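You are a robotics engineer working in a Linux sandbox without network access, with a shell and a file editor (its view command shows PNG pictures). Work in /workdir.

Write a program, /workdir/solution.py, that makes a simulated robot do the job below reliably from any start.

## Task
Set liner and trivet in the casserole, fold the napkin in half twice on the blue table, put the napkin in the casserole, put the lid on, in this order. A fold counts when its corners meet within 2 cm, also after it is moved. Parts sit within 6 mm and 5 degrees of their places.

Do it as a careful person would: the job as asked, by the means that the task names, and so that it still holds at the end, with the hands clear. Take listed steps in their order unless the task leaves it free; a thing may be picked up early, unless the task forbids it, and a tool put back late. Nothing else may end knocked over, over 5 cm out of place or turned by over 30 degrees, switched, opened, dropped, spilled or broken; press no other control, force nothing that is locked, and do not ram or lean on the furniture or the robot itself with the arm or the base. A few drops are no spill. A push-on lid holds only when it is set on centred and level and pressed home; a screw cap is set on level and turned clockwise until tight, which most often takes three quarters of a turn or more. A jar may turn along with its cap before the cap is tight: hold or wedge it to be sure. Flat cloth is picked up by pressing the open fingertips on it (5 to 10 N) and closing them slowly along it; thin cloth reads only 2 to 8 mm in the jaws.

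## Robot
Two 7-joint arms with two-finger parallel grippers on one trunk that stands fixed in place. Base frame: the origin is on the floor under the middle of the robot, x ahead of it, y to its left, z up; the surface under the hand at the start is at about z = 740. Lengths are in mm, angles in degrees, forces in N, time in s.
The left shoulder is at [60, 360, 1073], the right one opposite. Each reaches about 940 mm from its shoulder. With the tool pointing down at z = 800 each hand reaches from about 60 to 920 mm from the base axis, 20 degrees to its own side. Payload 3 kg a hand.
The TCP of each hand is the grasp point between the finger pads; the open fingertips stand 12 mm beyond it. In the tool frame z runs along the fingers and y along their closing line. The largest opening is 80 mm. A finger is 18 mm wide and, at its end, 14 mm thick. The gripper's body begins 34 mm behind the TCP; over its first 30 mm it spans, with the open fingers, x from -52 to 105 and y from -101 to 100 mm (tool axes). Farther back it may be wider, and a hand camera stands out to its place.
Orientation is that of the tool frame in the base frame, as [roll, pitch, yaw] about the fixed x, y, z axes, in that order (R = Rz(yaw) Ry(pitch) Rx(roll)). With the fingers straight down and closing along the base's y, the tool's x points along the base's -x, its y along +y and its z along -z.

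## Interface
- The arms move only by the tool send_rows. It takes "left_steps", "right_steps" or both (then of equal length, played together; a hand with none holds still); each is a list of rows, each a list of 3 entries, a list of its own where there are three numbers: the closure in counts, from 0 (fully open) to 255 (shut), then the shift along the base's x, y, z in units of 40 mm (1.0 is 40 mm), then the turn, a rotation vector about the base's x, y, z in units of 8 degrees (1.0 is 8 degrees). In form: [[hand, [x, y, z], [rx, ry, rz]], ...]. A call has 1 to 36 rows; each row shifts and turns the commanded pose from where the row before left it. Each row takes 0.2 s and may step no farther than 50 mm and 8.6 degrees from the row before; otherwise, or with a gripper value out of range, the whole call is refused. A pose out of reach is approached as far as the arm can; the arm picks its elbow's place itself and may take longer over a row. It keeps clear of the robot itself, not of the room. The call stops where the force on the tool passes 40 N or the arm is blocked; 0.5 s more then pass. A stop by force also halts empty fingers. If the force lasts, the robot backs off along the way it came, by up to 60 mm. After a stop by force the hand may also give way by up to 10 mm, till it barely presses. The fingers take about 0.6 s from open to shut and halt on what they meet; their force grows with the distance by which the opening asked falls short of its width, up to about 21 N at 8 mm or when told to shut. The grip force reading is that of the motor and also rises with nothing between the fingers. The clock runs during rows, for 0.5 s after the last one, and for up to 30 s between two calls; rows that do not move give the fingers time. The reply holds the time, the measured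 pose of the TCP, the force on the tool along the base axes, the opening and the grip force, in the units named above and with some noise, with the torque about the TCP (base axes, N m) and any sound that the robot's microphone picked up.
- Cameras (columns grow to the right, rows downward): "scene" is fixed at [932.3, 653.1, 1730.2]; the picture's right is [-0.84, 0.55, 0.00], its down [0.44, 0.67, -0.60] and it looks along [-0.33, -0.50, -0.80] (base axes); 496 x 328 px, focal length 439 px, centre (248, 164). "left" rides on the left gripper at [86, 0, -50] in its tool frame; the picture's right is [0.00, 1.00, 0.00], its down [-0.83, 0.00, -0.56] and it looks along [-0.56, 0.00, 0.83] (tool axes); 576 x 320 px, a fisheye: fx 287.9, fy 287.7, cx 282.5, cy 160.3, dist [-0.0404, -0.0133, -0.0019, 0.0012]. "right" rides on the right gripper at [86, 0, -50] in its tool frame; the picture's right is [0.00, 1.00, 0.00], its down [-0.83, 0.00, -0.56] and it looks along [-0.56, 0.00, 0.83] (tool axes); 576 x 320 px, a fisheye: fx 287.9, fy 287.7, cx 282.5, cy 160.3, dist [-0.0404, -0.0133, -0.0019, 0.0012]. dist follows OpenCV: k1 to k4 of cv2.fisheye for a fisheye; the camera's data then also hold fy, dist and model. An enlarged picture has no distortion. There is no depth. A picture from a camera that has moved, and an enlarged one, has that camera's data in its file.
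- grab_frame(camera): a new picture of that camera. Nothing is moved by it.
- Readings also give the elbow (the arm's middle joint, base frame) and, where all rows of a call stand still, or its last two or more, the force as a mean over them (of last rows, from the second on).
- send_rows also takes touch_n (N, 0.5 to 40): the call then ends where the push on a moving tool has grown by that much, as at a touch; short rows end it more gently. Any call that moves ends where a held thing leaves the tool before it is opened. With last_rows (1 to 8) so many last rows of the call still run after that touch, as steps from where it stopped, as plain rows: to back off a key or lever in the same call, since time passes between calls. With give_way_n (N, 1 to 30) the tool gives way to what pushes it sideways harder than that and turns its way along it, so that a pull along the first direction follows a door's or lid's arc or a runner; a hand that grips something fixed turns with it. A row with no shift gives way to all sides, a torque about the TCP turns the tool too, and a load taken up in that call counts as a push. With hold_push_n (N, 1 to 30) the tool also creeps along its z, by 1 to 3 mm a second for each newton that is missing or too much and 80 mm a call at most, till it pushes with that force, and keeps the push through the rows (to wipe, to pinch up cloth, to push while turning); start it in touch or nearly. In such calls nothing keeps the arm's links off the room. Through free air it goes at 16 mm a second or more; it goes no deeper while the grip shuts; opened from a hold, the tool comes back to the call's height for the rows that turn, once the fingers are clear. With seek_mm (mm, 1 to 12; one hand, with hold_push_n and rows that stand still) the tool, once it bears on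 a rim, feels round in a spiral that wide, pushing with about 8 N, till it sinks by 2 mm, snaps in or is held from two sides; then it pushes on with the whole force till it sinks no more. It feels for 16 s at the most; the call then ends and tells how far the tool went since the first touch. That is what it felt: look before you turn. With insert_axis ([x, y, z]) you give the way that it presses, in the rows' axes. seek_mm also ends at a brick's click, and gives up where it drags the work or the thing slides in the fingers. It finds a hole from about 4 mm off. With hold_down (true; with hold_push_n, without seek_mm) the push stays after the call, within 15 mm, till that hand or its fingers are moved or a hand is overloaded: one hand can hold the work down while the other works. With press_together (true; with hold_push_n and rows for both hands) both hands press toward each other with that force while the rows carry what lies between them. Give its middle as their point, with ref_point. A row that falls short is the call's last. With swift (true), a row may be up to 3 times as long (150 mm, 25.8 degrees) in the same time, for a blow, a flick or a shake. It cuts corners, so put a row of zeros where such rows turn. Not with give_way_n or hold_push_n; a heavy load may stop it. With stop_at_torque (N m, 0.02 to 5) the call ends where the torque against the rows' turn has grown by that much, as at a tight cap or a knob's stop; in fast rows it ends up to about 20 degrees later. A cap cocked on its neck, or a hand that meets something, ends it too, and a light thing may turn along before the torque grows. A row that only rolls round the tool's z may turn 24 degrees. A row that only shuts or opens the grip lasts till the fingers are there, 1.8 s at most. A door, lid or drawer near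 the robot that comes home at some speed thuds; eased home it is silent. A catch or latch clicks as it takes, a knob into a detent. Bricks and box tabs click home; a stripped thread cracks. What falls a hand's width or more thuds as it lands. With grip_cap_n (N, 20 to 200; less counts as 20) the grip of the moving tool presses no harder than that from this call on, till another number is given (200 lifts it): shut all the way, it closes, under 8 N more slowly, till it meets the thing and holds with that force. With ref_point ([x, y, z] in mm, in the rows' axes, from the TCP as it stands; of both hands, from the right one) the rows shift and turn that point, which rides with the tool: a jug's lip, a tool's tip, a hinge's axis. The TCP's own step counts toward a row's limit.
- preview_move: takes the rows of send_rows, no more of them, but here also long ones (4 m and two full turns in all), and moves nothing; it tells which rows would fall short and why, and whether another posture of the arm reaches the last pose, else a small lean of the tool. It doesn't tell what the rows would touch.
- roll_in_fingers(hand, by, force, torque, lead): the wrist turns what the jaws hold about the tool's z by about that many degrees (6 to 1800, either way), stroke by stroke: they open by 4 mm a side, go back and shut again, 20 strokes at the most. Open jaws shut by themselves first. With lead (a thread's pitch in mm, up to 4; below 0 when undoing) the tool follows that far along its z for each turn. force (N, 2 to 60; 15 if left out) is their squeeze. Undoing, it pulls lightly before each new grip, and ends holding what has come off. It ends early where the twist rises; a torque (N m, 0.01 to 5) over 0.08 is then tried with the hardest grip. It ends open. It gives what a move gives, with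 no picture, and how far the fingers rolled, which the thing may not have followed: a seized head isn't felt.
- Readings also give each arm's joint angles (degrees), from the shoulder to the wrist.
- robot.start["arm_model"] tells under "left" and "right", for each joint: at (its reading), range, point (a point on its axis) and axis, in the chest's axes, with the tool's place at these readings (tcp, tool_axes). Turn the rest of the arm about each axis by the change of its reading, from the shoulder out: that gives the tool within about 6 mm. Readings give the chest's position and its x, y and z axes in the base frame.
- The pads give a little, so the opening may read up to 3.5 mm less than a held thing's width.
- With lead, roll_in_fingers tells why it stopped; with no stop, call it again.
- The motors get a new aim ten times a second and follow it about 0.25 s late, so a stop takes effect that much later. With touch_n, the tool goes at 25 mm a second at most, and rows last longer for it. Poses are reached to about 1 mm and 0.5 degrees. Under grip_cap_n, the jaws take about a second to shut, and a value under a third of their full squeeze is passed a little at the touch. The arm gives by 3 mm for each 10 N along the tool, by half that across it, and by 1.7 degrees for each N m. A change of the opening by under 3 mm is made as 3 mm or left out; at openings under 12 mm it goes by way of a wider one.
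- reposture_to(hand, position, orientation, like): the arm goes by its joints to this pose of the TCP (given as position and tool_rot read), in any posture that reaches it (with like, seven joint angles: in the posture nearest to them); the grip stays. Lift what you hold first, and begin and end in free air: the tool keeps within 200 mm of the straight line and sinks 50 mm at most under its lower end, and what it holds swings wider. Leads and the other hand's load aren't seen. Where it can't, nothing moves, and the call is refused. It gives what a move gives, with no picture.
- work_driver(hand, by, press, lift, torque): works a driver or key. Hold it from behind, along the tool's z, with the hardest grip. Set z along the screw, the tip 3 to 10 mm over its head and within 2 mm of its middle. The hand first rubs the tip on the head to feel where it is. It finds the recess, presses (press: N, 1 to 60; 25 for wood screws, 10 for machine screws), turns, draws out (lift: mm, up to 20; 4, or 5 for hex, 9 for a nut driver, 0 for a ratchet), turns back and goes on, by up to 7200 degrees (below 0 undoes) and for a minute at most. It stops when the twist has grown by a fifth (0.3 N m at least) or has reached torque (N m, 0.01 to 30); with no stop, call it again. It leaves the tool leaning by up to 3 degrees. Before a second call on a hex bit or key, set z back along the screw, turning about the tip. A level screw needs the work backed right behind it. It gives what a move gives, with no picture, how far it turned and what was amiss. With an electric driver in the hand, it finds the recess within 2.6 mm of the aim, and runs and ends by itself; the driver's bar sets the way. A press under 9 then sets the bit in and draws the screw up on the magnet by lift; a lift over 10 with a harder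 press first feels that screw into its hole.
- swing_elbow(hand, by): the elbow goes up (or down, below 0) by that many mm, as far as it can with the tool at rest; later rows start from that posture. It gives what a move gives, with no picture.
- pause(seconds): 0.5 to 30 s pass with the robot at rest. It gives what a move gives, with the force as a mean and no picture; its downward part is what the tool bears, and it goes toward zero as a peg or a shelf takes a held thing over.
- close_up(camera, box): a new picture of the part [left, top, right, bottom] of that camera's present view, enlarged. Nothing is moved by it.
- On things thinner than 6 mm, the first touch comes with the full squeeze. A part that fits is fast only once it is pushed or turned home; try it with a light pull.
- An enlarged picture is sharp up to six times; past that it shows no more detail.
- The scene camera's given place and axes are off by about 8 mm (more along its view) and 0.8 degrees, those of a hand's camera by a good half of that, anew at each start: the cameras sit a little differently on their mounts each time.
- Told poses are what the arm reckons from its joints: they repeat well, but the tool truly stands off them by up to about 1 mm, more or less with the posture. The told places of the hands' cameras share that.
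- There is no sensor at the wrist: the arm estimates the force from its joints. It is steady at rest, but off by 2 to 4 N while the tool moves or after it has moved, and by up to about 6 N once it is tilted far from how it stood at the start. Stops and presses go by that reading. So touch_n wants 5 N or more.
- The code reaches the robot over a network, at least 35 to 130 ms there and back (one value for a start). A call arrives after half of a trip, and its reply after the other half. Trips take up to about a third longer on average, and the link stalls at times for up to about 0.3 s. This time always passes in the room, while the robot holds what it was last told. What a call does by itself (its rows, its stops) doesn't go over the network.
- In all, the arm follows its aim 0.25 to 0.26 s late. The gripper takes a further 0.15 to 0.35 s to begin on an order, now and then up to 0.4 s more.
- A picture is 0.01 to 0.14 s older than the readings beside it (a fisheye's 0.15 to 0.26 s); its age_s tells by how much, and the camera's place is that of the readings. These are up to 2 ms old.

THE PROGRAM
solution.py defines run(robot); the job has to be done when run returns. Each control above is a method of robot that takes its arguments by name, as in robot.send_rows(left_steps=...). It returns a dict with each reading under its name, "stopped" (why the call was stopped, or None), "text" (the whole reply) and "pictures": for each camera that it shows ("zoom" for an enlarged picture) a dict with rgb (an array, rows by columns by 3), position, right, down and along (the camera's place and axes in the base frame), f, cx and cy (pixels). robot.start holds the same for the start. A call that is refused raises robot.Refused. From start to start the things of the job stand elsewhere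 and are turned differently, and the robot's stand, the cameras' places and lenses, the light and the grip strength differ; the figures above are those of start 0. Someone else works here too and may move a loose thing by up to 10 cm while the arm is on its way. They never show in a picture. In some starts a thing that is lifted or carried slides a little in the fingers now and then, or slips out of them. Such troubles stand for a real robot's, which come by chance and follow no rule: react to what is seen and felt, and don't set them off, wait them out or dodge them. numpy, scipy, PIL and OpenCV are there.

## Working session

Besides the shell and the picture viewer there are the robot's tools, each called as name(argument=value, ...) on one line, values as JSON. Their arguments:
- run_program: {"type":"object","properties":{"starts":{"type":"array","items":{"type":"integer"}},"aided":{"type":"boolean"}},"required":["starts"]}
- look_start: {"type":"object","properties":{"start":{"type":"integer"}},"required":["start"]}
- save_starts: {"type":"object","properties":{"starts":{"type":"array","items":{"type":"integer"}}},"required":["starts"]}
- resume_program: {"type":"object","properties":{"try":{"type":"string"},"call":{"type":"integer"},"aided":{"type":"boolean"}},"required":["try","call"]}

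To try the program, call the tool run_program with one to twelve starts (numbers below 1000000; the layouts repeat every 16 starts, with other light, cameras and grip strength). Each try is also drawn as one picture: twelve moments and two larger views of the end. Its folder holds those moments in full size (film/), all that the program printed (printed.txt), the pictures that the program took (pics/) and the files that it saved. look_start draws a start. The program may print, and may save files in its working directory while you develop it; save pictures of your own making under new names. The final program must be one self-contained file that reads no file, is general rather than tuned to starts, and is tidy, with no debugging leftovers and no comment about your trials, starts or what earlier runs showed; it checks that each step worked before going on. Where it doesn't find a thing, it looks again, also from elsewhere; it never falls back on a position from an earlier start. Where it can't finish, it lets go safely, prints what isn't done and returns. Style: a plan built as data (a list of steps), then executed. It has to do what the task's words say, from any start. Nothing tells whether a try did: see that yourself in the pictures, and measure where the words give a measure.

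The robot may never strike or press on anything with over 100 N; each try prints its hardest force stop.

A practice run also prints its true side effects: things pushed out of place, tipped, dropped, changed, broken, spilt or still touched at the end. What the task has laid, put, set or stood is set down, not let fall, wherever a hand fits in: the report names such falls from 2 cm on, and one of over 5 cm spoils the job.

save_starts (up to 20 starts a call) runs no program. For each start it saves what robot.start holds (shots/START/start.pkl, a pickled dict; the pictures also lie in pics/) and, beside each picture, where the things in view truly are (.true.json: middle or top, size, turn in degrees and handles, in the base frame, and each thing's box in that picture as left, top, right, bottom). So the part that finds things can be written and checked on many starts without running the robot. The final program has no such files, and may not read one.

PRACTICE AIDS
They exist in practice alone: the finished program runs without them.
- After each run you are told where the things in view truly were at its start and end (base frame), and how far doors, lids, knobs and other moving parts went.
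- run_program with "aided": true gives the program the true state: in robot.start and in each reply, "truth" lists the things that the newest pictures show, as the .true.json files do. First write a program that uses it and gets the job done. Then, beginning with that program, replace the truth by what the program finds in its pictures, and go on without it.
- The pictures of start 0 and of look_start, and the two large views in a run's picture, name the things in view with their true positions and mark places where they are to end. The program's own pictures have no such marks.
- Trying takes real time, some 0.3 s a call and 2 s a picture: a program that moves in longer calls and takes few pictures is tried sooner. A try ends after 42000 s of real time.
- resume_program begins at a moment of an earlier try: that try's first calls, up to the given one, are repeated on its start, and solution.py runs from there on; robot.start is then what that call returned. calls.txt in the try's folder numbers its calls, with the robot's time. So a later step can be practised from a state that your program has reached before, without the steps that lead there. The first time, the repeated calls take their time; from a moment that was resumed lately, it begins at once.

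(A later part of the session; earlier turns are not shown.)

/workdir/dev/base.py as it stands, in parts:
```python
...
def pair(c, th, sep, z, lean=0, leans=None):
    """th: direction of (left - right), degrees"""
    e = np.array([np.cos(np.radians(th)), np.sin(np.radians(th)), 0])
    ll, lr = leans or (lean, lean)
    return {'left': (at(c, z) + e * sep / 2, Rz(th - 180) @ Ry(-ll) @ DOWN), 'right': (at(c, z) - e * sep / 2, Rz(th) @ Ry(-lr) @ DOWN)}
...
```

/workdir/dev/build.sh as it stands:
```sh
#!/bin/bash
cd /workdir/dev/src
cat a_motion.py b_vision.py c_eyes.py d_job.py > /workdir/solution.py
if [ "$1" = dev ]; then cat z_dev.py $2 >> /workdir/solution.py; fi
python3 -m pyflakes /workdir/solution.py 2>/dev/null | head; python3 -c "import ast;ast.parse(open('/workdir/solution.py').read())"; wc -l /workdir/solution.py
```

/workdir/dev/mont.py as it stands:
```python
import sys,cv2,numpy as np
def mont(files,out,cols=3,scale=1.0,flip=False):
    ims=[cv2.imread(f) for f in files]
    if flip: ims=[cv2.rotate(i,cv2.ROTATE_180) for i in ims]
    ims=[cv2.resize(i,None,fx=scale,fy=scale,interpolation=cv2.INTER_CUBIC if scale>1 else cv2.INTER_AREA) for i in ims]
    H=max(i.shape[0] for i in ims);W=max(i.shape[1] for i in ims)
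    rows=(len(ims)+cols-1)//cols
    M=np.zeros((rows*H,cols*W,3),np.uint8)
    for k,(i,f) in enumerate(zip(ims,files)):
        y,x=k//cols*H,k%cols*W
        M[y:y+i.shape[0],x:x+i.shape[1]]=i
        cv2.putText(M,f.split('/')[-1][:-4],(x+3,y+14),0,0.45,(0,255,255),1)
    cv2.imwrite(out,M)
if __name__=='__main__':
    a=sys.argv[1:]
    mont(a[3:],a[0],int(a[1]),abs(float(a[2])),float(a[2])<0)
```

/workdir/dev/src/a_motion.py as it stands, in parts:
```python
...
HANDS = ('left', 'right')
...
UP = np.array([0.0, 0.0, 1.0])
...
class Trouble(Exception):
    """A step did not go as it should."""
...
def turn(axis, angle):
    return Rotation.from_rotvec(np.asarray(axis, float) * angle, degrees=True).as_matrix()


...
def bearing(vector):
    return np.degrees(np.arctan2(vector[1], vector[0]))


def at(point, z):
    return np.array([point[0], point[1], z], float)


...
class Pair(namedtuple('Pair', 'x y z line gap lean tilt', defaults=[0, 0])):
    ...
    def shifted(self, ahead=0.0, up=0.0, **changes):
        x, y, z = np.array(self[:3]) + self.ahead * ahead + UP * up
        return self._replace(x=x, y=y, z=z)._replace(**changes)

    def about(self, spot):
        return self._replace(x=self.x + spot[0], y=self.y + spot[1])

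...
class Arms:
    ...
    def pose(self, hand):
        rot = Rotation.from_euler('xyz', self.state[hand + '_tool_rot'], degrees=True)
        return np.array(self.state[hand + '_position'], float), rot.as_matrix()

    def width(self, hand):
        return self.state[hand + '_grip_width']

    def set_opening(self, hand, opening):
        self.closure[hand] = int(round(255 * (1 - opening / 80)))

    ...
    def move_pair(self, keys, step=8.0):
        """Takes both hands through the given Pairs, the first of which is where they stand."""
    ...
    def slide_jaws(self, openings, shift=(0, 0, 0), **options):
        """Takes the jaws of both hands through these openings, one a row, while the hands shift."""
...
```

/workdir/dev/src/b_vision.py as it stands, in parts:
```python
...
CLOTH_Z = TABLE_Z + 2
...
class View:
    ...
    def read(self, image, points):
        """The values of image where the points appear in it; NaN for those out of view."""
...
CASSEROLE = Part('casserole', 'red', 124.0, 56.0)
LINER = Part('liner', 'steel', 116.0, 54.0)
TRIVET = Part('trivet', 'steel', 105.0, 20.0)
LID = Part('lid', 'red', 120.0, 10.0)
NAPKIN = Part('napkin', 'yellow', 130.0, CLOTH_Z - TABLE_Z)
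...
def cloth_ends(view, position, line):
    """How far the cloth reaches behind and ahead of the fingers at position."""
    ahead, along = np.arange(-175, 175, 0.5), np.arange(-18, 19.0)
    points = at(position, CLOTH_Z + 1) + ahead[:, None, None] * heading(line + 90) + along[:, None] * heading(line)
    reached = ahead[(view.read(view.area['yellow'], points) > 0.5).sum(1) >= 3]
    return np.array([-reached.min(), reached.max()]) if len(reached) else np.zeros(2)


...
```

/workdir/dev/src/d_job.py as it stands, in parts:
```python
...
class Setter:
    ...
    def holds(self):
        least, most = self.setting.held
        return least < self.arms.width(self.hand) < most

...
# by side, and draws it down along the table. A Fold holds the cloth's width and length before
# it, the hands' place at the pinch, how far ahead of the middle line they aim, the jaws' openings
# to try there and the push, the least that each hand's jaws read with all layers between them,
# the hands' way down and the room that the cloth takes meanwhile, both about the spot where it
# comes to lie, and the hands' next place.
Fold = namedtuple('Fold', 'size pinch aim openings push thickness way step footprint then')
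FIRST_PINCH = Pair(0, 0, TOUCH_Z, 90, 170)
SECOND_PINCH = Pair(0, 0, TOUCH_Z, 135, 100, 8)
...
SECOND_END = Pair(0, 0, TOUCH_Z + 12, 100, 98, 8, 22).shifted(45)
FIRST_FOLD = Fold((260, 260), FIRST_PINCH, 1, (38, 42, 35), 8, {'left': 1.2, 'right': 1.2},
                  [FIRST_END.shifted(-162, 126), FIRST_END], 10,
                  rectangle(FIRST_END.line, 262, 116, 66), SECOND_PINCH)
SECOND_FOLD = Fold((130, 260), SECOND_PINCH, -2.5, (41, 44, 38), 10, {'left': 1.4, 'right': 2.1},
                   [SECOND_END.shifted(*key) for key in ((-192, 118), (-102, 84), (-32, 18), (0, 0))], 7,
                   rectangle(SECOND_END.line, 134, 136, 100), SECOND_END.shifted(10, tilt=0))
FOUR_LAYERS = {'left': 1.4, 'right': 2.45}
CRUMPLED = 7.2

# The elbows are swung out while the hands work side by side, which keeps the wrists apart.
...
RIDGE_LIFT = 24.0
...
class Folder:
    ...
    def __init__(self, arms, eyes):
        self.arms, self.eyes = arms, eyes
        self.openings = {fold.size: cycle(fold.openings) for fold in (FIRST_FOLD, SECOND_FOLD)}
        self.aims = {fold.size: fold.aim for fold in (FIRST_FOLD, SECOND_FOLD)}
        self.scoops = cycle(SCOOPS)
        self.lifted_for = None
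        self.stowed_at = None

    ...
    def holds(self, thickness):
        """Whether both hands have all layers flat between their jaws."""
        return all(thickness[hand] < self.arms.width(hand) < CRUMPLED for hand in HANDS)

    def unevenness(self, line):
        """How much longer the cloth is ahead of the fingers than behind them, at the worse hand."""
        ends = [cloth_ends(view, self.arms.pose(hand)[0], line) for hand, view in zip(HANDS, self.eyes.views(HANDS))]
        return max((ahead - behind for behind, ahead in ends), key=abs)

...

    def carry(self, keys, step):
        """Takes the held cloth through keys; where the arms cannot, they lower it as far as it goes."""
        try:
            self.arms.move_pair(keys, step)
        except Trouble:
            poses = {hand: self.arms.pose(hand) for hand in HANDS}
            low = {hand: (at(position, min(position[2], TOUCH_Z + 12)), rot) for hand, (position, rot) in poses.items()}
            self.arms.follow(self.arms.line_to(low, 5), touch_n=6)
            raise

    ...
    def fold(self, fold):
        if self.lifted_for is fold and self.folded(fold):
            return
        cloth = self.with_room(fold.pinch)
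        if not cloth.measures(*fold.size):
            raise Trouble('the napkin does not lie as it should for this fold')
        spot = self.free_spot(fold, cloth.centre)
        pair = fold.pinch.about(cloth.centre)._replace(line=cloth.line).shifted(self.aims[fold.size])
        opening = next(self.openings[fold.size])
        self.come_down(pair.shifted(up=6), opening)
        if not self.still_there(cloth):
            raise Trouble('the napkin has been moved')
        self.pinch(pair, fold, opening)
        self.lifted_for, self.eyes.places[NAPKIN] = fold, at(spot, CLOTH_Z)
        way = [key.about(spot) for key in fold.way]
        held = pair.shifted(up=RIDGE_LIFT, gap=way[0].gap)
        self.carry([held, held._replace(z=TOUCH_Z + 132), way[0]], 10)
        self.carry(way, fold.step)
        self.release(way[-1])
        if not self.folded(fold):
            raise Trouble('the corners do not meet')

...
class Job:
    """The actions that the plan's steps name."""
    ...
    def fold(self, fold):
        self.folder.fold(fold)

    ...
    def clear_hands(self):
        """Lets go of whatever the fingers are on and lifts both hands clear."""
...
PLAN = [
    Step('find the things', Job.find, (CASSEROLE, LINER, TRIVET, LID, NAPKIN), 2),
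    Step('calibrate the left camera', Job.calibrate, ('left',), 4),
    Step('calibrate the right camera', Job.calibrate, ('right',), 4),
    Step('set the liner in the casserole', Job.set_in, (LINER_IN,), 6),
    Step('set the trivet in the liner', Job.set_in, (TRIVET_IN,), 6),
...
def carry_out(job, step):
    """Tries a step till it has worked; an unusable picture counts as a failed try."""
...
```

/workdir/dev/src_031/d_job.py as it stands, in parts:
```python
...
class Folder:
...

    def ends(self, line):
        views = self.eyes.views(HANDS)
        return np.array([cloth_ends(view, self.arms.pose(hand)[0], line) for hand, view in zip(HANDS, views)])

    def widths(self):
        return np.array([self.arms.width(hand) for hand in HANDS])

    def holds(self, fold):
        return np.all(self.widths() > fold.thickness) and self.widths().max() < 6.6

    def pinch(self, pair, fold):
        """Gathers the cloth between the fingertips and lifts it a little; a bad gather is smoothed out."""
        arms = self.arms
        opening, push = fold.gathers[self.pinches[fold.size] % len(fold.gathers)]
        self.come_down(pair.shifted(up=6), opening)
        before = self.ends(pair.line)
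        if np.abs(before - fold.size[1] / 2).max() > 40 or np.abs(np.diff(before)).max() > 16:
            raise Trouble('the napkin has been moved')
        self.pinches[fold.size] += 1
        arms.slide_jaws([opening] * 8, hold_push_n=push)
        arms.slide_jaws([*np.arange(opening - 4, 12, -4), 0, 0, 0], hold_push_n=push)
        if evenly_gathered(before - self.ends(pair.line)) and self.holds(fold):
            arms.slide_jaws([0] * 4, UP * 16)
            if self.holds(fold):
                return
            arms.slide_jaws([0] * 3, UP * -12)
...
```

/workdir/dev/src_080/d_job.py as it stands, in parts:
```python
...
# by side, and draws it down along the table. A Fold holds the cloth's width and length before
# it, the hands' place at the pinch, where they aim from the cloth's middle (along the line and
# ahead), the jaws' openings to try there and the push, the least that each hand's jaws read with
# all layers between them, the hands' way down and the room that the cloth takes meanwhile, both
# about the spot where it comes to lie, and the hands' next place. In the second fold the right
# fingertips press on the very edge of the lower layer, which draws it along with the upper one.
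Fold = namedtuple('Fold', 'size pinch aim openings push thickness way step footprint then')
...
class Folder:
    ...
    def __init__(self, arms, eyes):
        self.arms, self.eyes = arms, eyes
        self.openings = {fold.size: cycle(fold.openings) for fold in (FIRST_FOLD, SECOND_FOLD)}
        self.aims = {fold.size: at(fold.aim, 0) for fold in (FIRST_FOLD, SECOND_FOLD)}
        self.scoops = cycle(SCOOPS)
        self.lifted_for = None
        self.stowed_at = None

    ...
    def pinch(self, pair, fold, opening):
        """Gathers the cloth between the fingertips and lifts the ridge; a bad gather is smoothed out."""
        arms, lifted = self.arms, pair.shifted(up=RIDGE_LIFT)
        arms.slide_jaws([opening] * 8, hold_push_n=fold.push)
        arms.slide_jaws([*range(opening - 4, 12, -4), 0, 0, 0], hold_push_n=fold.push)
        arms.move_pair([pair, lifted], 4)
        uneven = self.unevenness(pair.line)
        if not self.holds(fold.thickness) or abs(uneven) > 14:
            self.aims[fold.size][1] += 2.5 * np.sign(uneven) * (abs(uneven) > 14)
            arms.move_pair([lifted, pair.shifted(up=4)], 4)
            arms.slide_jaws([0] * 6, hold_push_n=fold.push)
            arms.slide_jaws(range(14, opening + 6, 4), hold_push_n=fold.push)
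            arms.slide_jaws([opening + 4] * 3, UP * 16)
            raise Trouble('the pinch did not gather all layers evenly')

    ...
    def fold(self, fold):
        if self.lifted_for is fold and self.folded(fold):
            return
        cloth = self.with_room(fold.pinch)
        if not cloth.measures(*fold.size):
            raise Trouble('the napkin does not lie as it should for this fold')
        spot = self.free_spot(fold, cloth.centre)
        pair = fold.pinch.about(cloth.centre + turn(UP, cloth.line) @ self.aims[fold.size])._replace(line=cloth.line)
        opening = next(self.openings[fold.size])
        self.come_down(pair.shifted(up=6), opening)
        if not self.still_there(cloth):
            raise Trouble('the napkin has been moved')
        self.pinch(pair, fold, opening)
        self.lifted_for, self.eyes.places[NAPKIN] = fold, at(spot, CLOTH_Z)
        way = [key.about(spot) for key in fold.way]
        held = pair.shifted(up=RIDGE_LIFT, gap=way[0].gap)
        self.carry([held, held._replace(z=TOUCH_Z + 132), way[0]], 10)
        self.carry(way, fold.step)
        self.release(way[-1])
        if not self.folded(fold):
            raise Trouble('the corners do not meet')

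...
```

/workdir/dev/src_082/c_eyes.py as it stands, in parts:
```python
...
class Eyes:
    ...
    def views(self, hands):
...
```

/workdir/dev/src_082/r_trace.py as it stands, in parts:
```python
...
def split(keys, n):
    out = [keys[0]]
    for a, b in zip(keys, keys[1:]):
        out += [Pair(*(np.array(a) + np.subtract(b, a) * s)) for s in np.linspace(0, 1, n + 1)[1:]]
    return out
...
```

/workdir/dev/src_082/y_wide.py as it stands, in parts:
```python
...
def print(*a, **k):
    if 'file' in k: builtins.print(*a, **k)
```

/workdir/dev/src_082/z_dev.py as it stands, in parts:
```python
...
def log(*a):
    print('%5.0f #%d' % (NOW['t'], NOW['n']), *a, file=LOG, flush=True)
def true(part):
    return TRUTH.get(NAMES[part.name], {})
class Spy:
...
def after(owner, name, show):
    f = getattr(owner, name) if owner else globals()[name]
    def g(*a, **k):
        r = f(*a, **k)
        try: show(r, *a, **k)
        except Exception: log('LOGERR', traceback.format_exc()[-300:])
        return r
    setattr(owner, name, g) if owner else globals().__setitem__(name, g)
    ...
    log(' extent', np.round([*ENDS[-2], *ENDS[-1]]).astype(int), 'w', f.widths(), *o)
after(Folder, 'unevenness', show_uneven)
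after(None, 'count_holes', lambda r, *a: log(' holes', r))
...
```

```bash
cd /workdir/dev && python3 - <<'E'
def sub(f,a,b):
    s=open('src/'+f).read(); assert s.count(a)==1,(f,a,s.count(a)); open('src/'+f,'w').write(s.replace(a,b))
s=open('src/d_job.py').read()
a=s[s.index("    def unevenness(self, line):"):s.index("    def carry(self, keys, step):")]
sub('d_job.py',a,'''    def ends(self, line):
        """How far the cloth reaches behind and ahead of the fingers, at each hand."""
        return np.transpose([cloth_ends(view, self.arms.pose(hand)[0], line)
                             for hand, view in zip(HANDS, self.eyes.views(HANDS))])

    def pinch(self, pair, fold, opening):
        """Gathers the cloth between the fingertips, lifts the ridge and checks it."""
        self.arms.slide_jaws([opening] * 8, hold_push_n=fold.push)
        self.arms.slide_jaws([*range(opening - 4, 12, -4), 0, 0, 0], hold_push_n=fold.push)
        self.arms.move_pair([pair, pair.shifted(up=RIDGE_LIFT)], 4)
        behind, ahead = self.ends(pair.line)
        uneven = max(ahead - behind, key=abs)
        if not self.holds(fold.thickness) or abs(uneven) > 14 or min(behind + ahead) < CLEAN_SPAN:
            self.aims[fold.size] += 2.5 * np.sign(uneven) * (abs(uneven) > 14)
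            self.smooth_out(pair, fold, opening)
            raise Trouble('the pinch did not gather all layers evenly')

    def smooth_out(self, pair, fold, opening):
        """Lowers the ridge and spreads it flat with the fingertips pressed on it."""
        self.arms.move_pair([pair.shifted(up=RIDGE_LIFT), pair.shifted(up=4)], 4)
        self.arms.slide_jaws([0] * 6, hold_push_n=fold.push)
        self.arms.slide_jaws(range(14, opening + 6, 4), hold_push_n=fold.push)
        self.arms.slide_jaws([opening + 4] * 3, UP * 16)

''')
sub('d_job.py','''CRUMPLED = 7.2
''','''
# A ridge is crumpled if the jaws read more than this, or if less of the cloth's length is left beside it.
CRUMPLED = 7.2
CLEAN_SPAN = 203.0
''')
sub('z_dev.py',"after(Folder, 'unevenness', show_uneven)","after(Folder, 'ends', show_uneven)")
E
grep mount ../runs/083_start20004/log.txt; grep edge ../runs/083_start20004/log.txt
cat > rs.sh <<'E'
#!/bin/bash
# rs.sh RUN_startS patch.py : dev build that resumes with the calibration of that try
cd /workdir/dev; python3 - $1 > src/r_cal.py <<'P'
import sys,re
L=open('/workdir/runs/'+sys.argv[1]+'/log.txt').read().split('\n')
M=[[float(x) for x in re.findall(r'-?\d+\.\d*',l.split('mount')[1].split('scatter')[0])] for l in L if ' mount ' in l]
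edge=[l.split()[-1] for l in L if ' edge ' in l][0]
print(f'''
def resumed(robot):
    robot = Spy(robot); job = Job(robot); e = job.eyes
    robot.grab_frame(camera='scene')
    for h, m in zip(HANDS, {M[-2:]}): e.mount[h] = np.array(m) / [1, 1, 1, 10, 10, 10]
    e.table_edge = {edge}; e.top[LINER] = 802; e.top[TRIVET] = 772
    for p in (CASSEROLE, LINER, TRIVET): e.places[p] = at(true(CASSEROLE)['centre'], e.top[p])
    e.places[LID] = at(true(LID)['centre'], e.top[LID])
    L, R = job.arms.pose('left')[0], job.arms.pose('right')[0]
    e.places[NAPKIN] = at((L + R) / 2, CLOTH_Z)
    for h in HANDS: job.arms.set_opening(h, job.arms.width(h) * (job.arms.width(h) > 12))
    return job, (L + R) / 2, bearing(L - R)
''')
P
./build.sh dev "r_cal.py $2"
E
chmod +x rs.sh; cat > src/r_sm.py <<'E'
def run(robot):
    job, mid, line = resumed(robot)
    next(job.folder.openings[FIRST_FOLD.size])
    job.folder.smooth_out(FIRST_PINCH.about(mid)._replace(line=line), FIRST_FOLD, 38); job.clear_hands()
    for step in PLAN[5:7]:
        if not carry_out(job, step): break
E
./rs.sh 083_start20004 r_sm.py
```

```text
   75 #51 mount [ 2.3 -0.6 13.6] [3.5 5.5 3.1] scatter 0.34
   99 #70 mount [-3.1  1.6  3.8] [-3.5  2.   3.5] scatter 0.27
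   56 #36  edge 338.0142109199701
1400 /workdir/solution.py
```

resume_program(try="083_start20004", call=178, aided=true)

```text
start 20004: the program ran to its end; ended at 611 s after 143 calls; force stops 0; side effects: none; picture: runs/084_start20004/film.png
truly, at the start (base frame, mm): casserole middle [492.0, -195.0, 768.0], turned -94.0 degrees; steel liner middle [550.0, -504.0, 767.0], turned 64.0 degrees; steel trivet middle [501.0, 405.0, 750.0], turned -61.0 degrees; napkin middle [520.0, 88.0, 741.0], its own corners [[384.0, 208.0, 741.0], [405.0, -50.0, 743.0], [656.0, -33.0, 743.0], [642.0, 225.0, 742.0]], 100% lying open; blue table top [700.0, -50.0, 740.0], turned -90.0 degrees; casserole top [492.0, -195.0, 756.0], turned -94.0 degrees; casserole lid middle [867.0, 42.0, 763.0], turned 65.0 degrees
truly, at the end (base frame, mm): casserole middle [492.0, -195.0, 768.0], turned -94.0 degrees; steel liner middle [494.0, -194.0, 775.0], turned 67.0 degrees; steel trivet middle [493.0, -193.0, 762.0], turned -61.0 degrees; napkin middle [525.0, 136.0, 743.0], its own corners [[603.0, 91.0, 744.0], [597.0, 96.0, 742.0], [589.0, 84.0, 741.0], [591.0, 78.0, 745.0]], 27% lying open; blue table top [700.0, -50.0, 740.0], turned -90.0 degrees; casserole top [492.0, -195.0, 756.0], turned -94.0 degrees; casserole lid middle [867.0, 42.0, 763.0], turned 65.0 degrees
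fold the napkin in half: the pinch did not gather all layers evenly
fold the napkin in half again: the pinch did not gather all layers evenly
fold the napkin in half again: the pinch did not gather all layers evenly
```

```bash
cd /workdir/dev && grep -v "posture\|SHORT" ../runs/084_start20004/log.txt | tr -s ' ' | cut -c1-170; ls ../runs/084_start20004/pics/*.png | xargs -n1 basename | tr '\n' ' '; python3 mont.py m.png 3 1 $(ls ../runs/084_start20004/pics/*.png | grep -v "/000\|scene" | head -9)
```

```text
 300 #6 !! trouble
 300 #6 == fold the napkin in half
 313 #12 cloth [516. 146.] line 93.1 256x246 box [-130. 130. -129. 127.] own [[130,120],[-129,127],[-130,-129],[130,-119]] S 360 top 14.0
 331 #20 extent [126 126 48] w [42.2 41.8] True
 341 #26 extent [ 94 94 104 105] w [2. 1.7] drawn [24 20 28 23]
 351 #31 !! trouble
 364 #37 cloth [514. 146.] line 91.9 256x247 box [-129. 130. -129. 127.] own [[130,121],[-129,127],[-129,-129],[130,-121]] S 360 top 13.0
 383 #45 extent [128 126 47] w [35.4 35.4] True
 393 #51 extent [107 100 109 109] w [2. 1.7] drawn [21 15 14 21]
 405 #53 release [2. 1.7]
 424 #62 cloth [515. 139.] line 136.1 125x255 box [ -65. 61. -130. 129.] own [[-56,-133],[-57,127],[-64,129],[-65,-130]] S 261 top 14.0
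 424 #62 == fold the napkin in half again
 426 #65 cloth [515. 139.] line 135.9 124x255 box [ -65. 60. -131. 128.] own [[-56,-133],[-58,126],[-65,128],[-65,-131]] S 261 top 14.0
 445 #73 extent [128 132 20] w [41.1 41.1] True
 461 #80 extent [122 133 112 112] w [3.7 2. ] drawn [17 15 18 19]
 473 #85 !! trouble
 486 #91 cloth [516. 139.] line 135.8 124x254 box [ -65. 63. -128. 129.] own [[-59,-133],[-63,124],[-65,129],[-65,-128]] S 262 top 12.0
 505 #99 extent [128 134 16] w [43.9 43.9] True
 517 #106 extent [124 112 108 116] w [2.4 9.2] drawn [22 17 27 18]
 529 #111 !! trouble
 542 #117 cloth [515. 138.] line 134.3 124x253 box [ -65. 63. -133. 127.] own [[-61,-133],[-63,125],[-65,127],[-67,-127]] S 260 top 12.0
 561 #125 extent [128 133 16] w [37.7 38.8] True
 577 #132 extent [124 118 106 111] w [4.1 2.4] drawn [23 19 30 21]
 592 #134 release [4.1 2.4]
 611 #143 cloth [525. 137.] line 98.9 118x133 box [-59. 65. -70. 68.] own [[-58,-70],[-52,-65],[-62,-55],[-69,-57]] S 19 top 23.0
212_right.png 213_scene.png 225_left.png 234_right.png 239_left.png 240_right.png 253_left.png 262_right.png 267_left.png 268_right.png 280_left.png 283_left.png 292_right.png 299_left.png 300_right.png 312_left.png 320_right.png 327_left.png 328_right.png 340_left.png 348_right.png 355_left.png 356_right.png 368_left.png 
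```

View /workdir/dev/m.png

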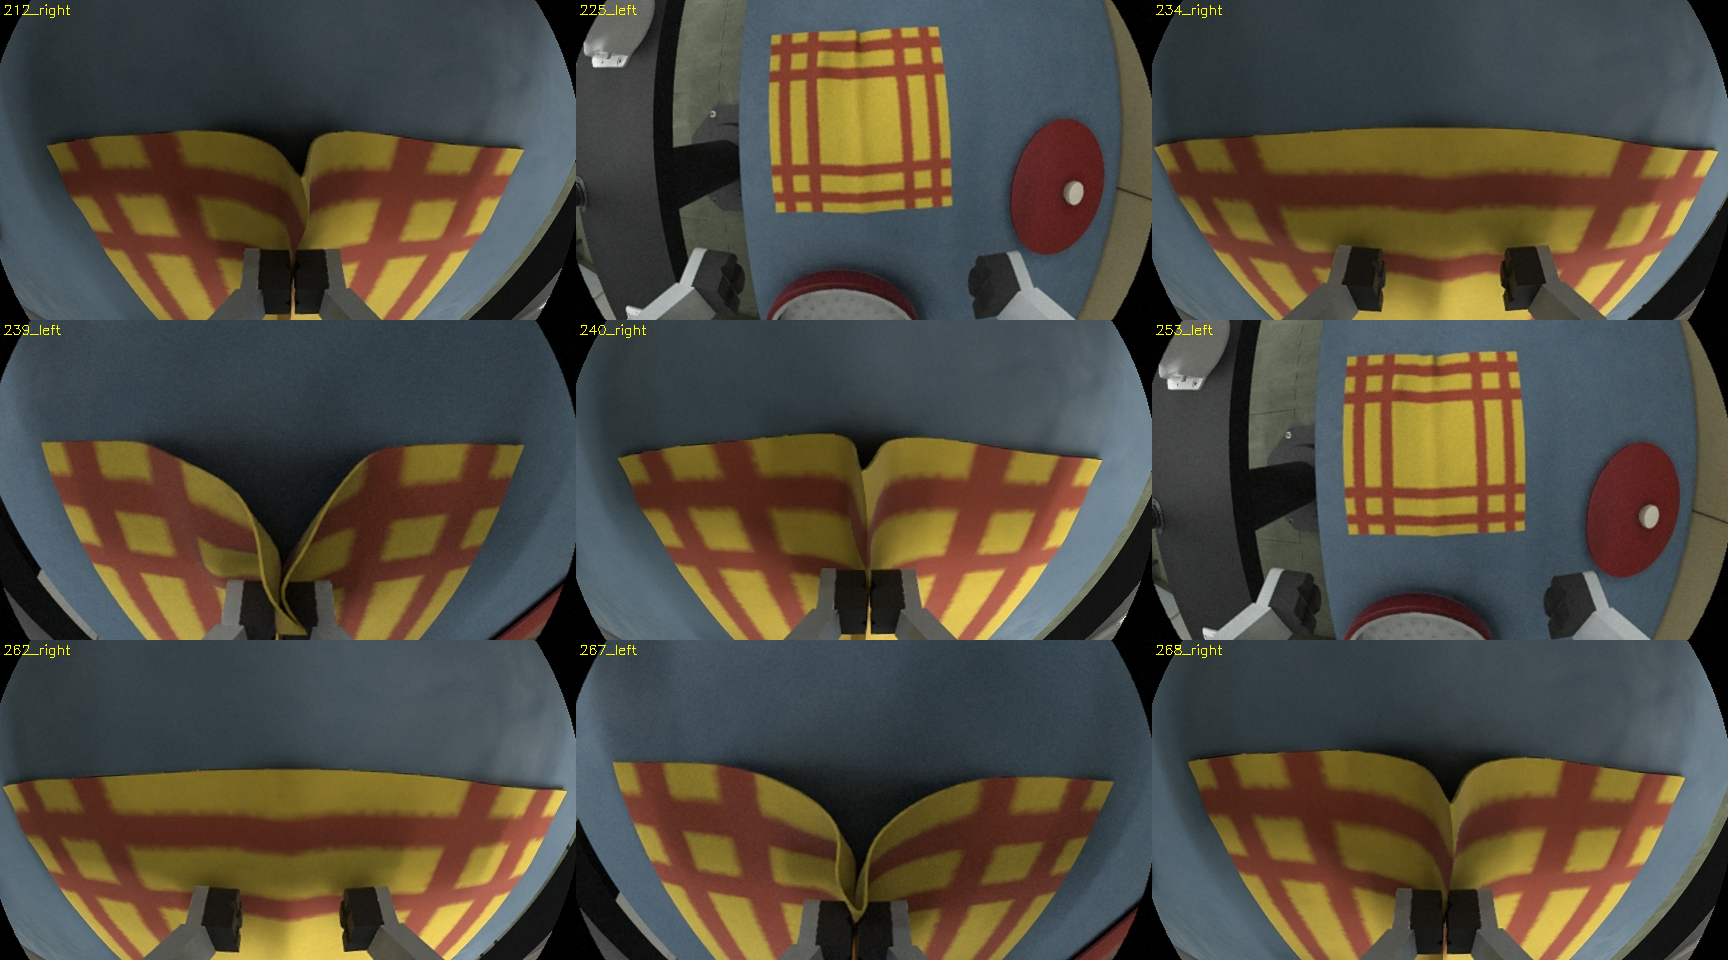

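```bash
cd /workdir/dev && python3 fs.py 060 061 062 063 064 065 066 067 068 069 2>/dev/null | grep '!!' | cut -c1-330; grep -n "drawn\|!!" ../runs/069_start158/log.txt ../runs/081_start181/log.txt | tr -s ' ' | cut -c1-120
cat > src/r_sm2.py <<'E'
def run(robot):
    job, mid, line = resumed(robot)
    job.folder.openings[SECOND_FOLD.size] = cycle([OPEN])
    job.folder.smooth_out(SECOND_PINCH.about(mid)._replace(line=line), SECOND_FOLD, SPREAD); job.clear_hands()
    carry_out(job, PLAN[6]._replace(tries=1))
    for l in open('log.txt'):
        if 'drawn' in l or ' cloth' in l: print(' '.join(l.split()[2:]))
OPEN, SPREAD = 37, 41
E
./rs.sh 081_start181 r_sm2.py
```

```text
148: e-58,-58 l1,0 [118,122,109,111] w[3.5,3.1] d[20,21,20,23] r[3.5,3.1] 126x128 S9[[5,2],[0,8],[-3,2]] r[2.1,2.4] !! 128x130 S9[[5,2],[0,8],[-2,1]] r[2.1,2.4] !! 129x129 S9[[6,2],[1,8],[-1,0]] | sc[2.4,4.5] r[2.4,4.5] 125x125 S5[[2,1],[0,3],[-2,3]]
158: e-60,-57 l0,-2 [114,122,98,112] w[4.2,2.9] d[29,24,29,24] !! e-64,-61 l-1,1 [116,116,96,102] w[2.6,2.6] d[27,23,29,36] r[2.6,2.6] 125x127 S25[[23,-10],[11,3],[0,-1]] r[2.6,1.9] !! 129x129 S23[[22,-8],[10,3],[1,-1]] | sc[3.5,2.6] r[3.5,2.6] 123x127 S20[[9,-2],[-2,12],[-7,8]]
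159: e-59,-57 l0,0 [118,126,108,112] w[3.5,2.6] d[20,14,20,18] r[3.4,2.3] 130x128 S57[[17,-2],[-29,31],[-28,23]] r[2.5,2] !! 133x129 S57[[16,-2],[-31,31],[-29,24]] r[2.2,2.1] !! 133x128 S57[[18,-1],[-28,32],[-28,24]] r[2.7,2.1] !! 132x128 S56[[17,-2],[-29,30],[-28,26]] r[2.5,2] !! 128x130 S56[[16,-4],[-28,31],[-26,26]] r[2.2,2.1
../runs/069_start158/log.txt:78: 258 #161 extent [107 107 106 107] w [1.9 1.9] drawn [19 21 23 18]
../runs/069_start158/log.txt:89: 326 #190 extent [114 122 98 112] w [4.2 2.9] drawn [29 24 29 24]
../runs/069_start158/log.txt:90: 343 #195 !! trouble
../runs/069_start158/log.txt:97: 389 #216 extent [116 116 96 102] w [2.6 2.6] drawn [27 23 29 36]
../runs/069_start158/log.txt:112: 465 #247 !! trouble
../runs/081_start181/log.txt:81: 255 #172 extent [108 107 106 108] w [1.8 1.8] drawn [20 19 23 18]
../runs/081_start181/log.txt:92: 318 #201 extent [119 127 98 114] w [4.2 8.8] drawn [32 20 31 21]
../runs/081_start181/log.txt:93: 338 #206 !! trouble
../runs/081_start181/log.txt:100: 379 #227 extent [120 126 96 109] w [2.1 2.9] drawn [30 20 34 20]
1402 /workdir/solution.py
```

resume_program(try="081_start181", call=201, aided=true)

```text
start 181: the program ran to its end; ended at 406 s after 38 calls; force stops 0; side effects: none; picture: runs/085_start181/film.png
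truly, at the start (base frame, mm): casserole middle [504.0, -244.0, 768.0], turned 90.0 degrees; steel liner middle [544.0, -521.0, 767.0], turned -10.0 degrees; steel trivet middle [439.0, 422.0, 750.0], turned -20.0 degrees; napkin middle [520.0, 88.0, 741.0], its own corners [[384.0, 208.0, 741.0], [405.0, -50.0, 743.0], [656.0, -33.0, 743.0], [642.0, 225.0, 742.0]], 100% lying open; blue table top [700.0, -50.0, 740.0], turned -90.0 degrees; casserole top [504.0, -244.0, 756.0], turned 90.0 degrees; casserole lid middle [821.0, 22.0, 763.0], turned -107.0 degrees
truly, at the end (base frame, mm): casserole middle [503.0, -244.0, 768.0], turned 90.0 degrees; steel liner middle [503.0, -243.0, 775.0], turned -8.0 degrees; steel trivet middle [503.0, -242.0, 762.0], turned -23.0 degrees; napkin middle [529.0, 85.0, 743.0], its own corners [[602.0, 34.0, 744.0], [599.0, 41.0, 742.0], [595.0, 34.0, 741.0], [602.0, 31.0, 745.0]], 27% lying open; blue table top [700.0, -50.0, 740.0], turned -90.0 degrees; casserole top [503.0, -244.0, 756.0], turned 90.0 degrees; casserole lid middle [821.0, 22.0, 763.0], turned -107.0 degrees
cloth [525. 84.] line 133.0 126x255 box [ -65. 63. -129. 128.] own [[-64,-126],[-58,129],[-64,128],[-65,-129]] S 258 top 12.0
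extent [112 124 108 112] w [3.6 3.9] drawn [16 21 18 20]
cloth [529. 85.] line 98.3 127x128 box [-64. 64. -64. 64.] own [[-61,-64],[-54,-62],[-60,-58],[-64,-64]] S 11 top 17.0
```

```bash
cd /workdir/dev && ./rs.sh 069_start158 r_sm2.py
```

```text
1402 /workdir/solution.py
```

resume_program(try="069_start158", call=190, aided=true)

```text
start 158: the program ran to its end; ended at 418 s after 38 calls; force stops 0; side effects: none; picture: runs/086_start158/film.png
truly, at the start (base frame, mm): casserole middle [563.0, -42.0, 768.0], turned -86.0 degrees; steel liner middle [593.0, -367.0, 767.0], turned 60.0 degrees; steel trivet middle [511.0, 587.0, 750.0], turned 79.0 degrees; napkin middle [545.0, 233.0, 741.0], its own corners [[408.0, 352.0, 741.0], [431.0, 94.0, 742.0], [682.0, 113.0, 743.0], [666.0, 371.0, 742.0]], 100% lying open; blue table top [750.0, 100.0, 740.0], turned -90.0 degrees; casserole top [563.0, -42.0, 756.0], turned -86.0 degrees; casserole lid middle [882.0, 107.0, 763.0], turned -92.0 degrees
truly, at the end (base frame, mm): casserole middle [563.0, -42.0, 768.0], turned -86.0 degrees; steel liner middle [564.0, -42.0, 775.0], turned 60.0 degrees; steel trivet middle [564.0, -41.0, 762.0], turned 81.0 degrees; napkin middle [526.0, 260.0, 743.0], its own corners [[599.0, 212.0, 744.0], [595.0, 214.0, 742.0], [591.0, 206.0, 741.0], [597.0, 207.0, 745.0]], 27% lying open; blue table top [750.0, 100.0, 740.0], turned -90.0 degrees; casserole top [563.0, -42.0, 756.0], turned -86.0 degrees; casserole lid middle [882.0, 107.0, 763.0], turned -92.0 degrees
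cloth [537. 260.] line 135.2 126x253 box [ -66. 63. -127. 128.] own [[-65,-122],[-61,127],[-64,128],[-66,-125]] S 253 top 11.0
extent [112 119 106 112] w [3.8 3.5] drawn [13 22 16 22]
cloth [526. 261.] line 98.8 127x127 box [-65. 63. -62. 64.] own [[-60,-65],[-57,-61],[-65,-56],[-65,-62]] S 10 top 23.0
```

```bash
cd /workdir/dev && for s in 169 176 177; do grep drawn ../runs/080_start$s/log.txt | sed -n 2p | cut -c1-12; done; ./rs.sh 080_start177 r_sm2.py
```

```text
  336 #194  
  309 #192  
  321 #202  
1402 /workdir/solution.py
```

resume_program(try="080_start177", call=202, aided=true)

```text
start 177: the program ran to its end; ended at 385 s after 32 calls; force stops 0; side effects: none; picture: runs/087_start177/film.png
truly, at the start (base frame, mm): casserole middle [540.0, -216.0, 768.0], turned -106.0 degrees; steel liner middle [477.0, -517.0, 767.0], turned -87.0 degrees; steel trivet middle [647.0, 397.0, 750.0], turned 77.0 degrees; napkin middle [520.0, 88.0, 741.0], its own corners [[384.0, 208.0, 741.0], [405.0, -50.0, 743.0], [656.0, -33.0, 743.0], [642.0, 225.0, 742.0]], 100% lying open; blue table top [700.0, -50.0, 740.0], turned -90.0 degrees; casserole top [540.0, -216.0, 756.0], turned -106.0 degrees; casserole lid middle [857.0, 0.0, 763.0], turned 103.0 degrees
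truly, at the end (base frame, mm): casserole middle [539.0, -216.0, 768.0], turned -105.0 degrees; steel liner middle [540.0, -216.0, 775.0], turned -85.0 degrees; steel trivet middle [540.0, -214.0, 762.0], turned 78.0 degrees; napkin middle [527.0, 109.0, 741.0], its own corners [[661.0, 146.0, 741.0], [483.0, -18.0, 741.0], [477.0, -23.0, 743.0], [662.0, 148.0, 743.0]], 51% lying open; blue table top [700.0, -50.0, 740.0], turned -90.0 degrees; casserole top [539.0, -216.0, 756.0], turned -105.0 degrees; casserole lid middle [857.0, 0.0, 763.0], turned 103.0 degrees
fold the napkin in half again: the pinch did not gather all layers evenly
cloth [526. 107.] line 135.1 126x255 box [ -64. 65. -129. 126.] own [[-63,-126],[-55,129],[-63,125],[-64,-127]] S 256 top 13.0
extent [115 128 106 110] w [2.3 2. ] drawn [17 21 19 19]
```

```bash
cd /workdir/dev && ./rs.sh 080_start169 r_sm2.py
```

```text
1402 /workdir/solution.py
```

resume_program(try="080_start169", call=194, aided=true)

```text
start 169: the program ran to its end; ended at 428 s after 38 calls; force stops 0; side effects: none; picture: runs/088_start169/film.png
truly, at the start (base frame, mm): casserole middle [550.0, -176.0, 768.0], turned 177.0 degrees; steel liner middle [523.0, -487.0, 767.0], turned -179.0 degrees; steel trivet middle [671.0, 474.0, 750.0], turned 165.0 degrees; napkin middle [570.0, 138.0, 741.0], its own corners [[434.0, 258.0, 741.0], [455.0, 0.0, 743.0], [706.0, 17.0, 743.0], [692.0, 275.0, 742.0]], 100% lying open; blue table top [750.0, 0.0, 740.0], turned -90.0 degrees; casserole top [550.0, -176.0, 756.0], turned 177.0 degrees; casserole lid middle [912.0, -101.0, 763.0], turned 67.0 degrees
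truly, at the end (base frame, mm): casserole middle [550.0, -176.0, 768.0], turned 177.0 degrees; steel liner middle [552.0, -176.0, 775.0], turned -180.0 degrees; steel trivet middle [552.0, -175.0, 762.0], turned 164.0 degrees; napkin middle [586.0, 172.0, 746.0], its own corners [[633.0, 175.0, 761.0], [650.0, 166.0, 740.0], [647.0, 109.0, 741.0], [653.0, 107.0, 746.0]], 28% lying open; blue table top [750.0, 0.0, 740.0], turned -90.0 degrees; casserole top [550.0, -176.0, 756.0], turned 177.0 degrees; casserole lid middle [912.0, -101.0, 763.0], turned 67.0 degrees
fold the napkin in half again: the corners do not meet
cloth [572. 159.] line 134.9 126x254 box [ -65. 63. -128. 129.] own [[-66,-124],[-55,134],[-64,129],[-65,-128]] S 262 top 14.0
extent [128 123 112 118] w [3.4 2.2] drawn [ 6 14 16 21]
cloth [579. 165.] line 101.2 135x124 box [-71. 79. -61. 64.] own [[-1,-55],[-13,-69],[-68,-55],[-71,-61]] S 72 top 36.0
```

```bash
cd /workdir/runs && grep -l "along" */printed.txt | sed 's/_.*//' | uniq -c | tr '\n' ' '; echo; for f in 07*_start159/printed.txt; do tr '\n' ' ' < $f | sed -E 's/\} \[.* w /} w /' | cut -c1-150; echo; done; grep -h "along" 0[0-6]*/printed.txt | grep -o "^{[^}]*}" | sort | uniq -c; cat ../dev/src/y_wide.py; grep -h " variant" 07*/log.txt | cut -c11- | sort | uniq -c
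```

```text
      1 002       1 003       1 050       1 053       1 054       1 055       1 056       1 057       1 058       1 059       1 076 
t 345.1 z 26 v [-109, 116, 112, -108] h [2, 1, 2, 3] u [-63, -55, -62, -65] [3.5, 2.6] [9.7, 6.9] t 346.3 z 53 v [-97, 96, 92, -96] h [1, 1, 2, 3] u [

t 345.1 z 26 v [-109, 116, 112, -108] h [2, 1, 2, 3] u [-63, -55, -62, -66] [3.5, 2.6] [10.1, 7.1] t 347.9 z 134 v [2, 6, 14, -25] h [14, 7, 20, 23] u

t 345.1 z 26 v [-109, 116, 112, -108] h [2, 1, 2, 3] u [-63, -55, -62, -66] [3.5, 2.6] [10.1, 7.1] t 346.9 z 26 v [-109, 115, 111, -108] h [2, 1, 2, 3

t 345.1 z 26 v [-109, 116, 112, -108] h [2, 1, 2, 3] u [-63, -55, -62, -66] [3.5, 2.6] [10.1, 7.1] t 347.9 z 134 v [-19, 13, 15, -31] h [16, 7, 20, 25

t 345.1 z 26 v [-109, 116, 112, -108] h [2, 1, 2, 3] u [-63, -55, -62, -66] [3.5, 2.6] [10.1, 7.1] t 347.9 z 134 v [2, 6, 14, -25] h [14, 7, 20, 23] u

{} w [4.1, 2.2] d [29 20 38 21] [4.0, 2.1] S 19 [[9, 0], [-5, 14], [-6, 9]] 

{'along': -3} w [3.7, 2.3] d [20 20 21 21] [3.7, 2.4] S 10 [[6, 3], [-1, 9], [-2, 1]] 

{'opening': 67} w [2.7, 3.2] d [33 36 32 38] [2.6, 3.2] S 12 [[6, 2], [-1, 10], [0, -1]] 

Done. 


      4 {'aim': -3, 'along': -3}
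      4 {'aim': 0, 'along': -3}

VARS = [(38, -1, -2), (38, -1, -4), (38, -1, -6), (38, -1, -8)]
def key(f): return int(abs(f.arms.robot.start['left_position'][0] * 10 + f.arms.robot.start['right_position'][1] * 10))
N = [0]; ALONG = [0]
_fold = Folder.fold
def fold_(f, fold):
    if fold.size[0] == 130:
        o, aim, ALONG[0] = VARS[(key(f) + N[0]) % len(VARS)]; N[0] += 1
        log(' variant', o, aim, ALONG[0])
        f.openings[fold.size] = cycle([o]); f.aims[fold.size] = aim
        if N[0] <= 3: fold = fold._replace(thickness={'left': 9, 'right': 9})
    _fold(f, fold)
Folder.fold = fold_
_wr = Folder.with_room
def with_room(f, *a):
    c = _wr(f, *a); return c._replace(centre=c.centre + ALONG[0] * heading(c.line))
Folder.with_room = with_room
PLAN[7:] = []; PLAN[3:5] = []
import builtins
def print(*a, **k):
    if 'file' in k: builtins.print(*a, **k)
     11   variant 38 -1 -2
     16   variant 38 -1 -4
     14   variant 38 -1 -6
     16   variant 38 -1 -8
      5   variant 65 -2 -2
      6   variant 65 -2 0
      5   variant 65 0 -2
      5   variant 65 0 0
      6  variant 38 -1 -2
      1  variant 38 -1 -4
      3  variant 38 -1 -6
      1  variant 38 -1 -8
      1  variant 65 -2 -2
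      1  variant 65 -2 0
      3  variant 65 0 -2
      6  variant 65 0 0
```

```bash
cd /workdir/dev && python3 - <<'E'
def sub(f,a,b):
    s=open('src/'+f).read(); assert s.count(a)==1,(f,a,s.count(a)); open('src/'+f,'w').write(s.replace(a,b))
sub('d_job.py','''# it, the hands' place at the pinch, how far ahead of the middle line they aim, the jaws' openings
# to try there and the push, the least that each hand's jaws read with all layers between them,
# the hands' way down and the room that the cloth takes meanwhile, both about the spot where it
# comes to lie, and the hands' next place.
''','''# it, the hands' place at the pinch, where they aim from the cloth's middle (along the line and
# ahead), the jaws' openings to try there and the push, the least that each hand's jaws read with
# all layers between them, the hands' way down and the room that the cloth takes meanwhile, both
# about the spot where it comes to lie, and the hands' next place.
''')
sub('d_job.py',"FIRST_PINCH, 1, (38, 42, 35), 8","FIRST_PINCH, (0, 1), (38, 35, 33), 8")
sub('d_job.py',"SECOND_PINCH, -2.5, (41, 44, 38), 10","SECOND_PINCH, (2.5, -2.5), (41, 37, 37), 10")
sub('d_job.py',"fold.size: fold.aim for","fold.size: at(fold.aim, 0) for")
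sub('d_job.py',"self.aims[fold.size] += 2.5","self.aims[fold.size][1] += 2.5")
sub('d_job.py',"fold.pinch.about(cloth.centre)._replace(line=cloth.line).shifted(self.aims[fold.size])","fold.pinch.about(cloth.centre + turn(UP, cloth.line) @ self.aims[fold.size])._replace(line=cloth.line)")
E
./build.sh dev
```

```text
1381 /workdir/solution.py
```

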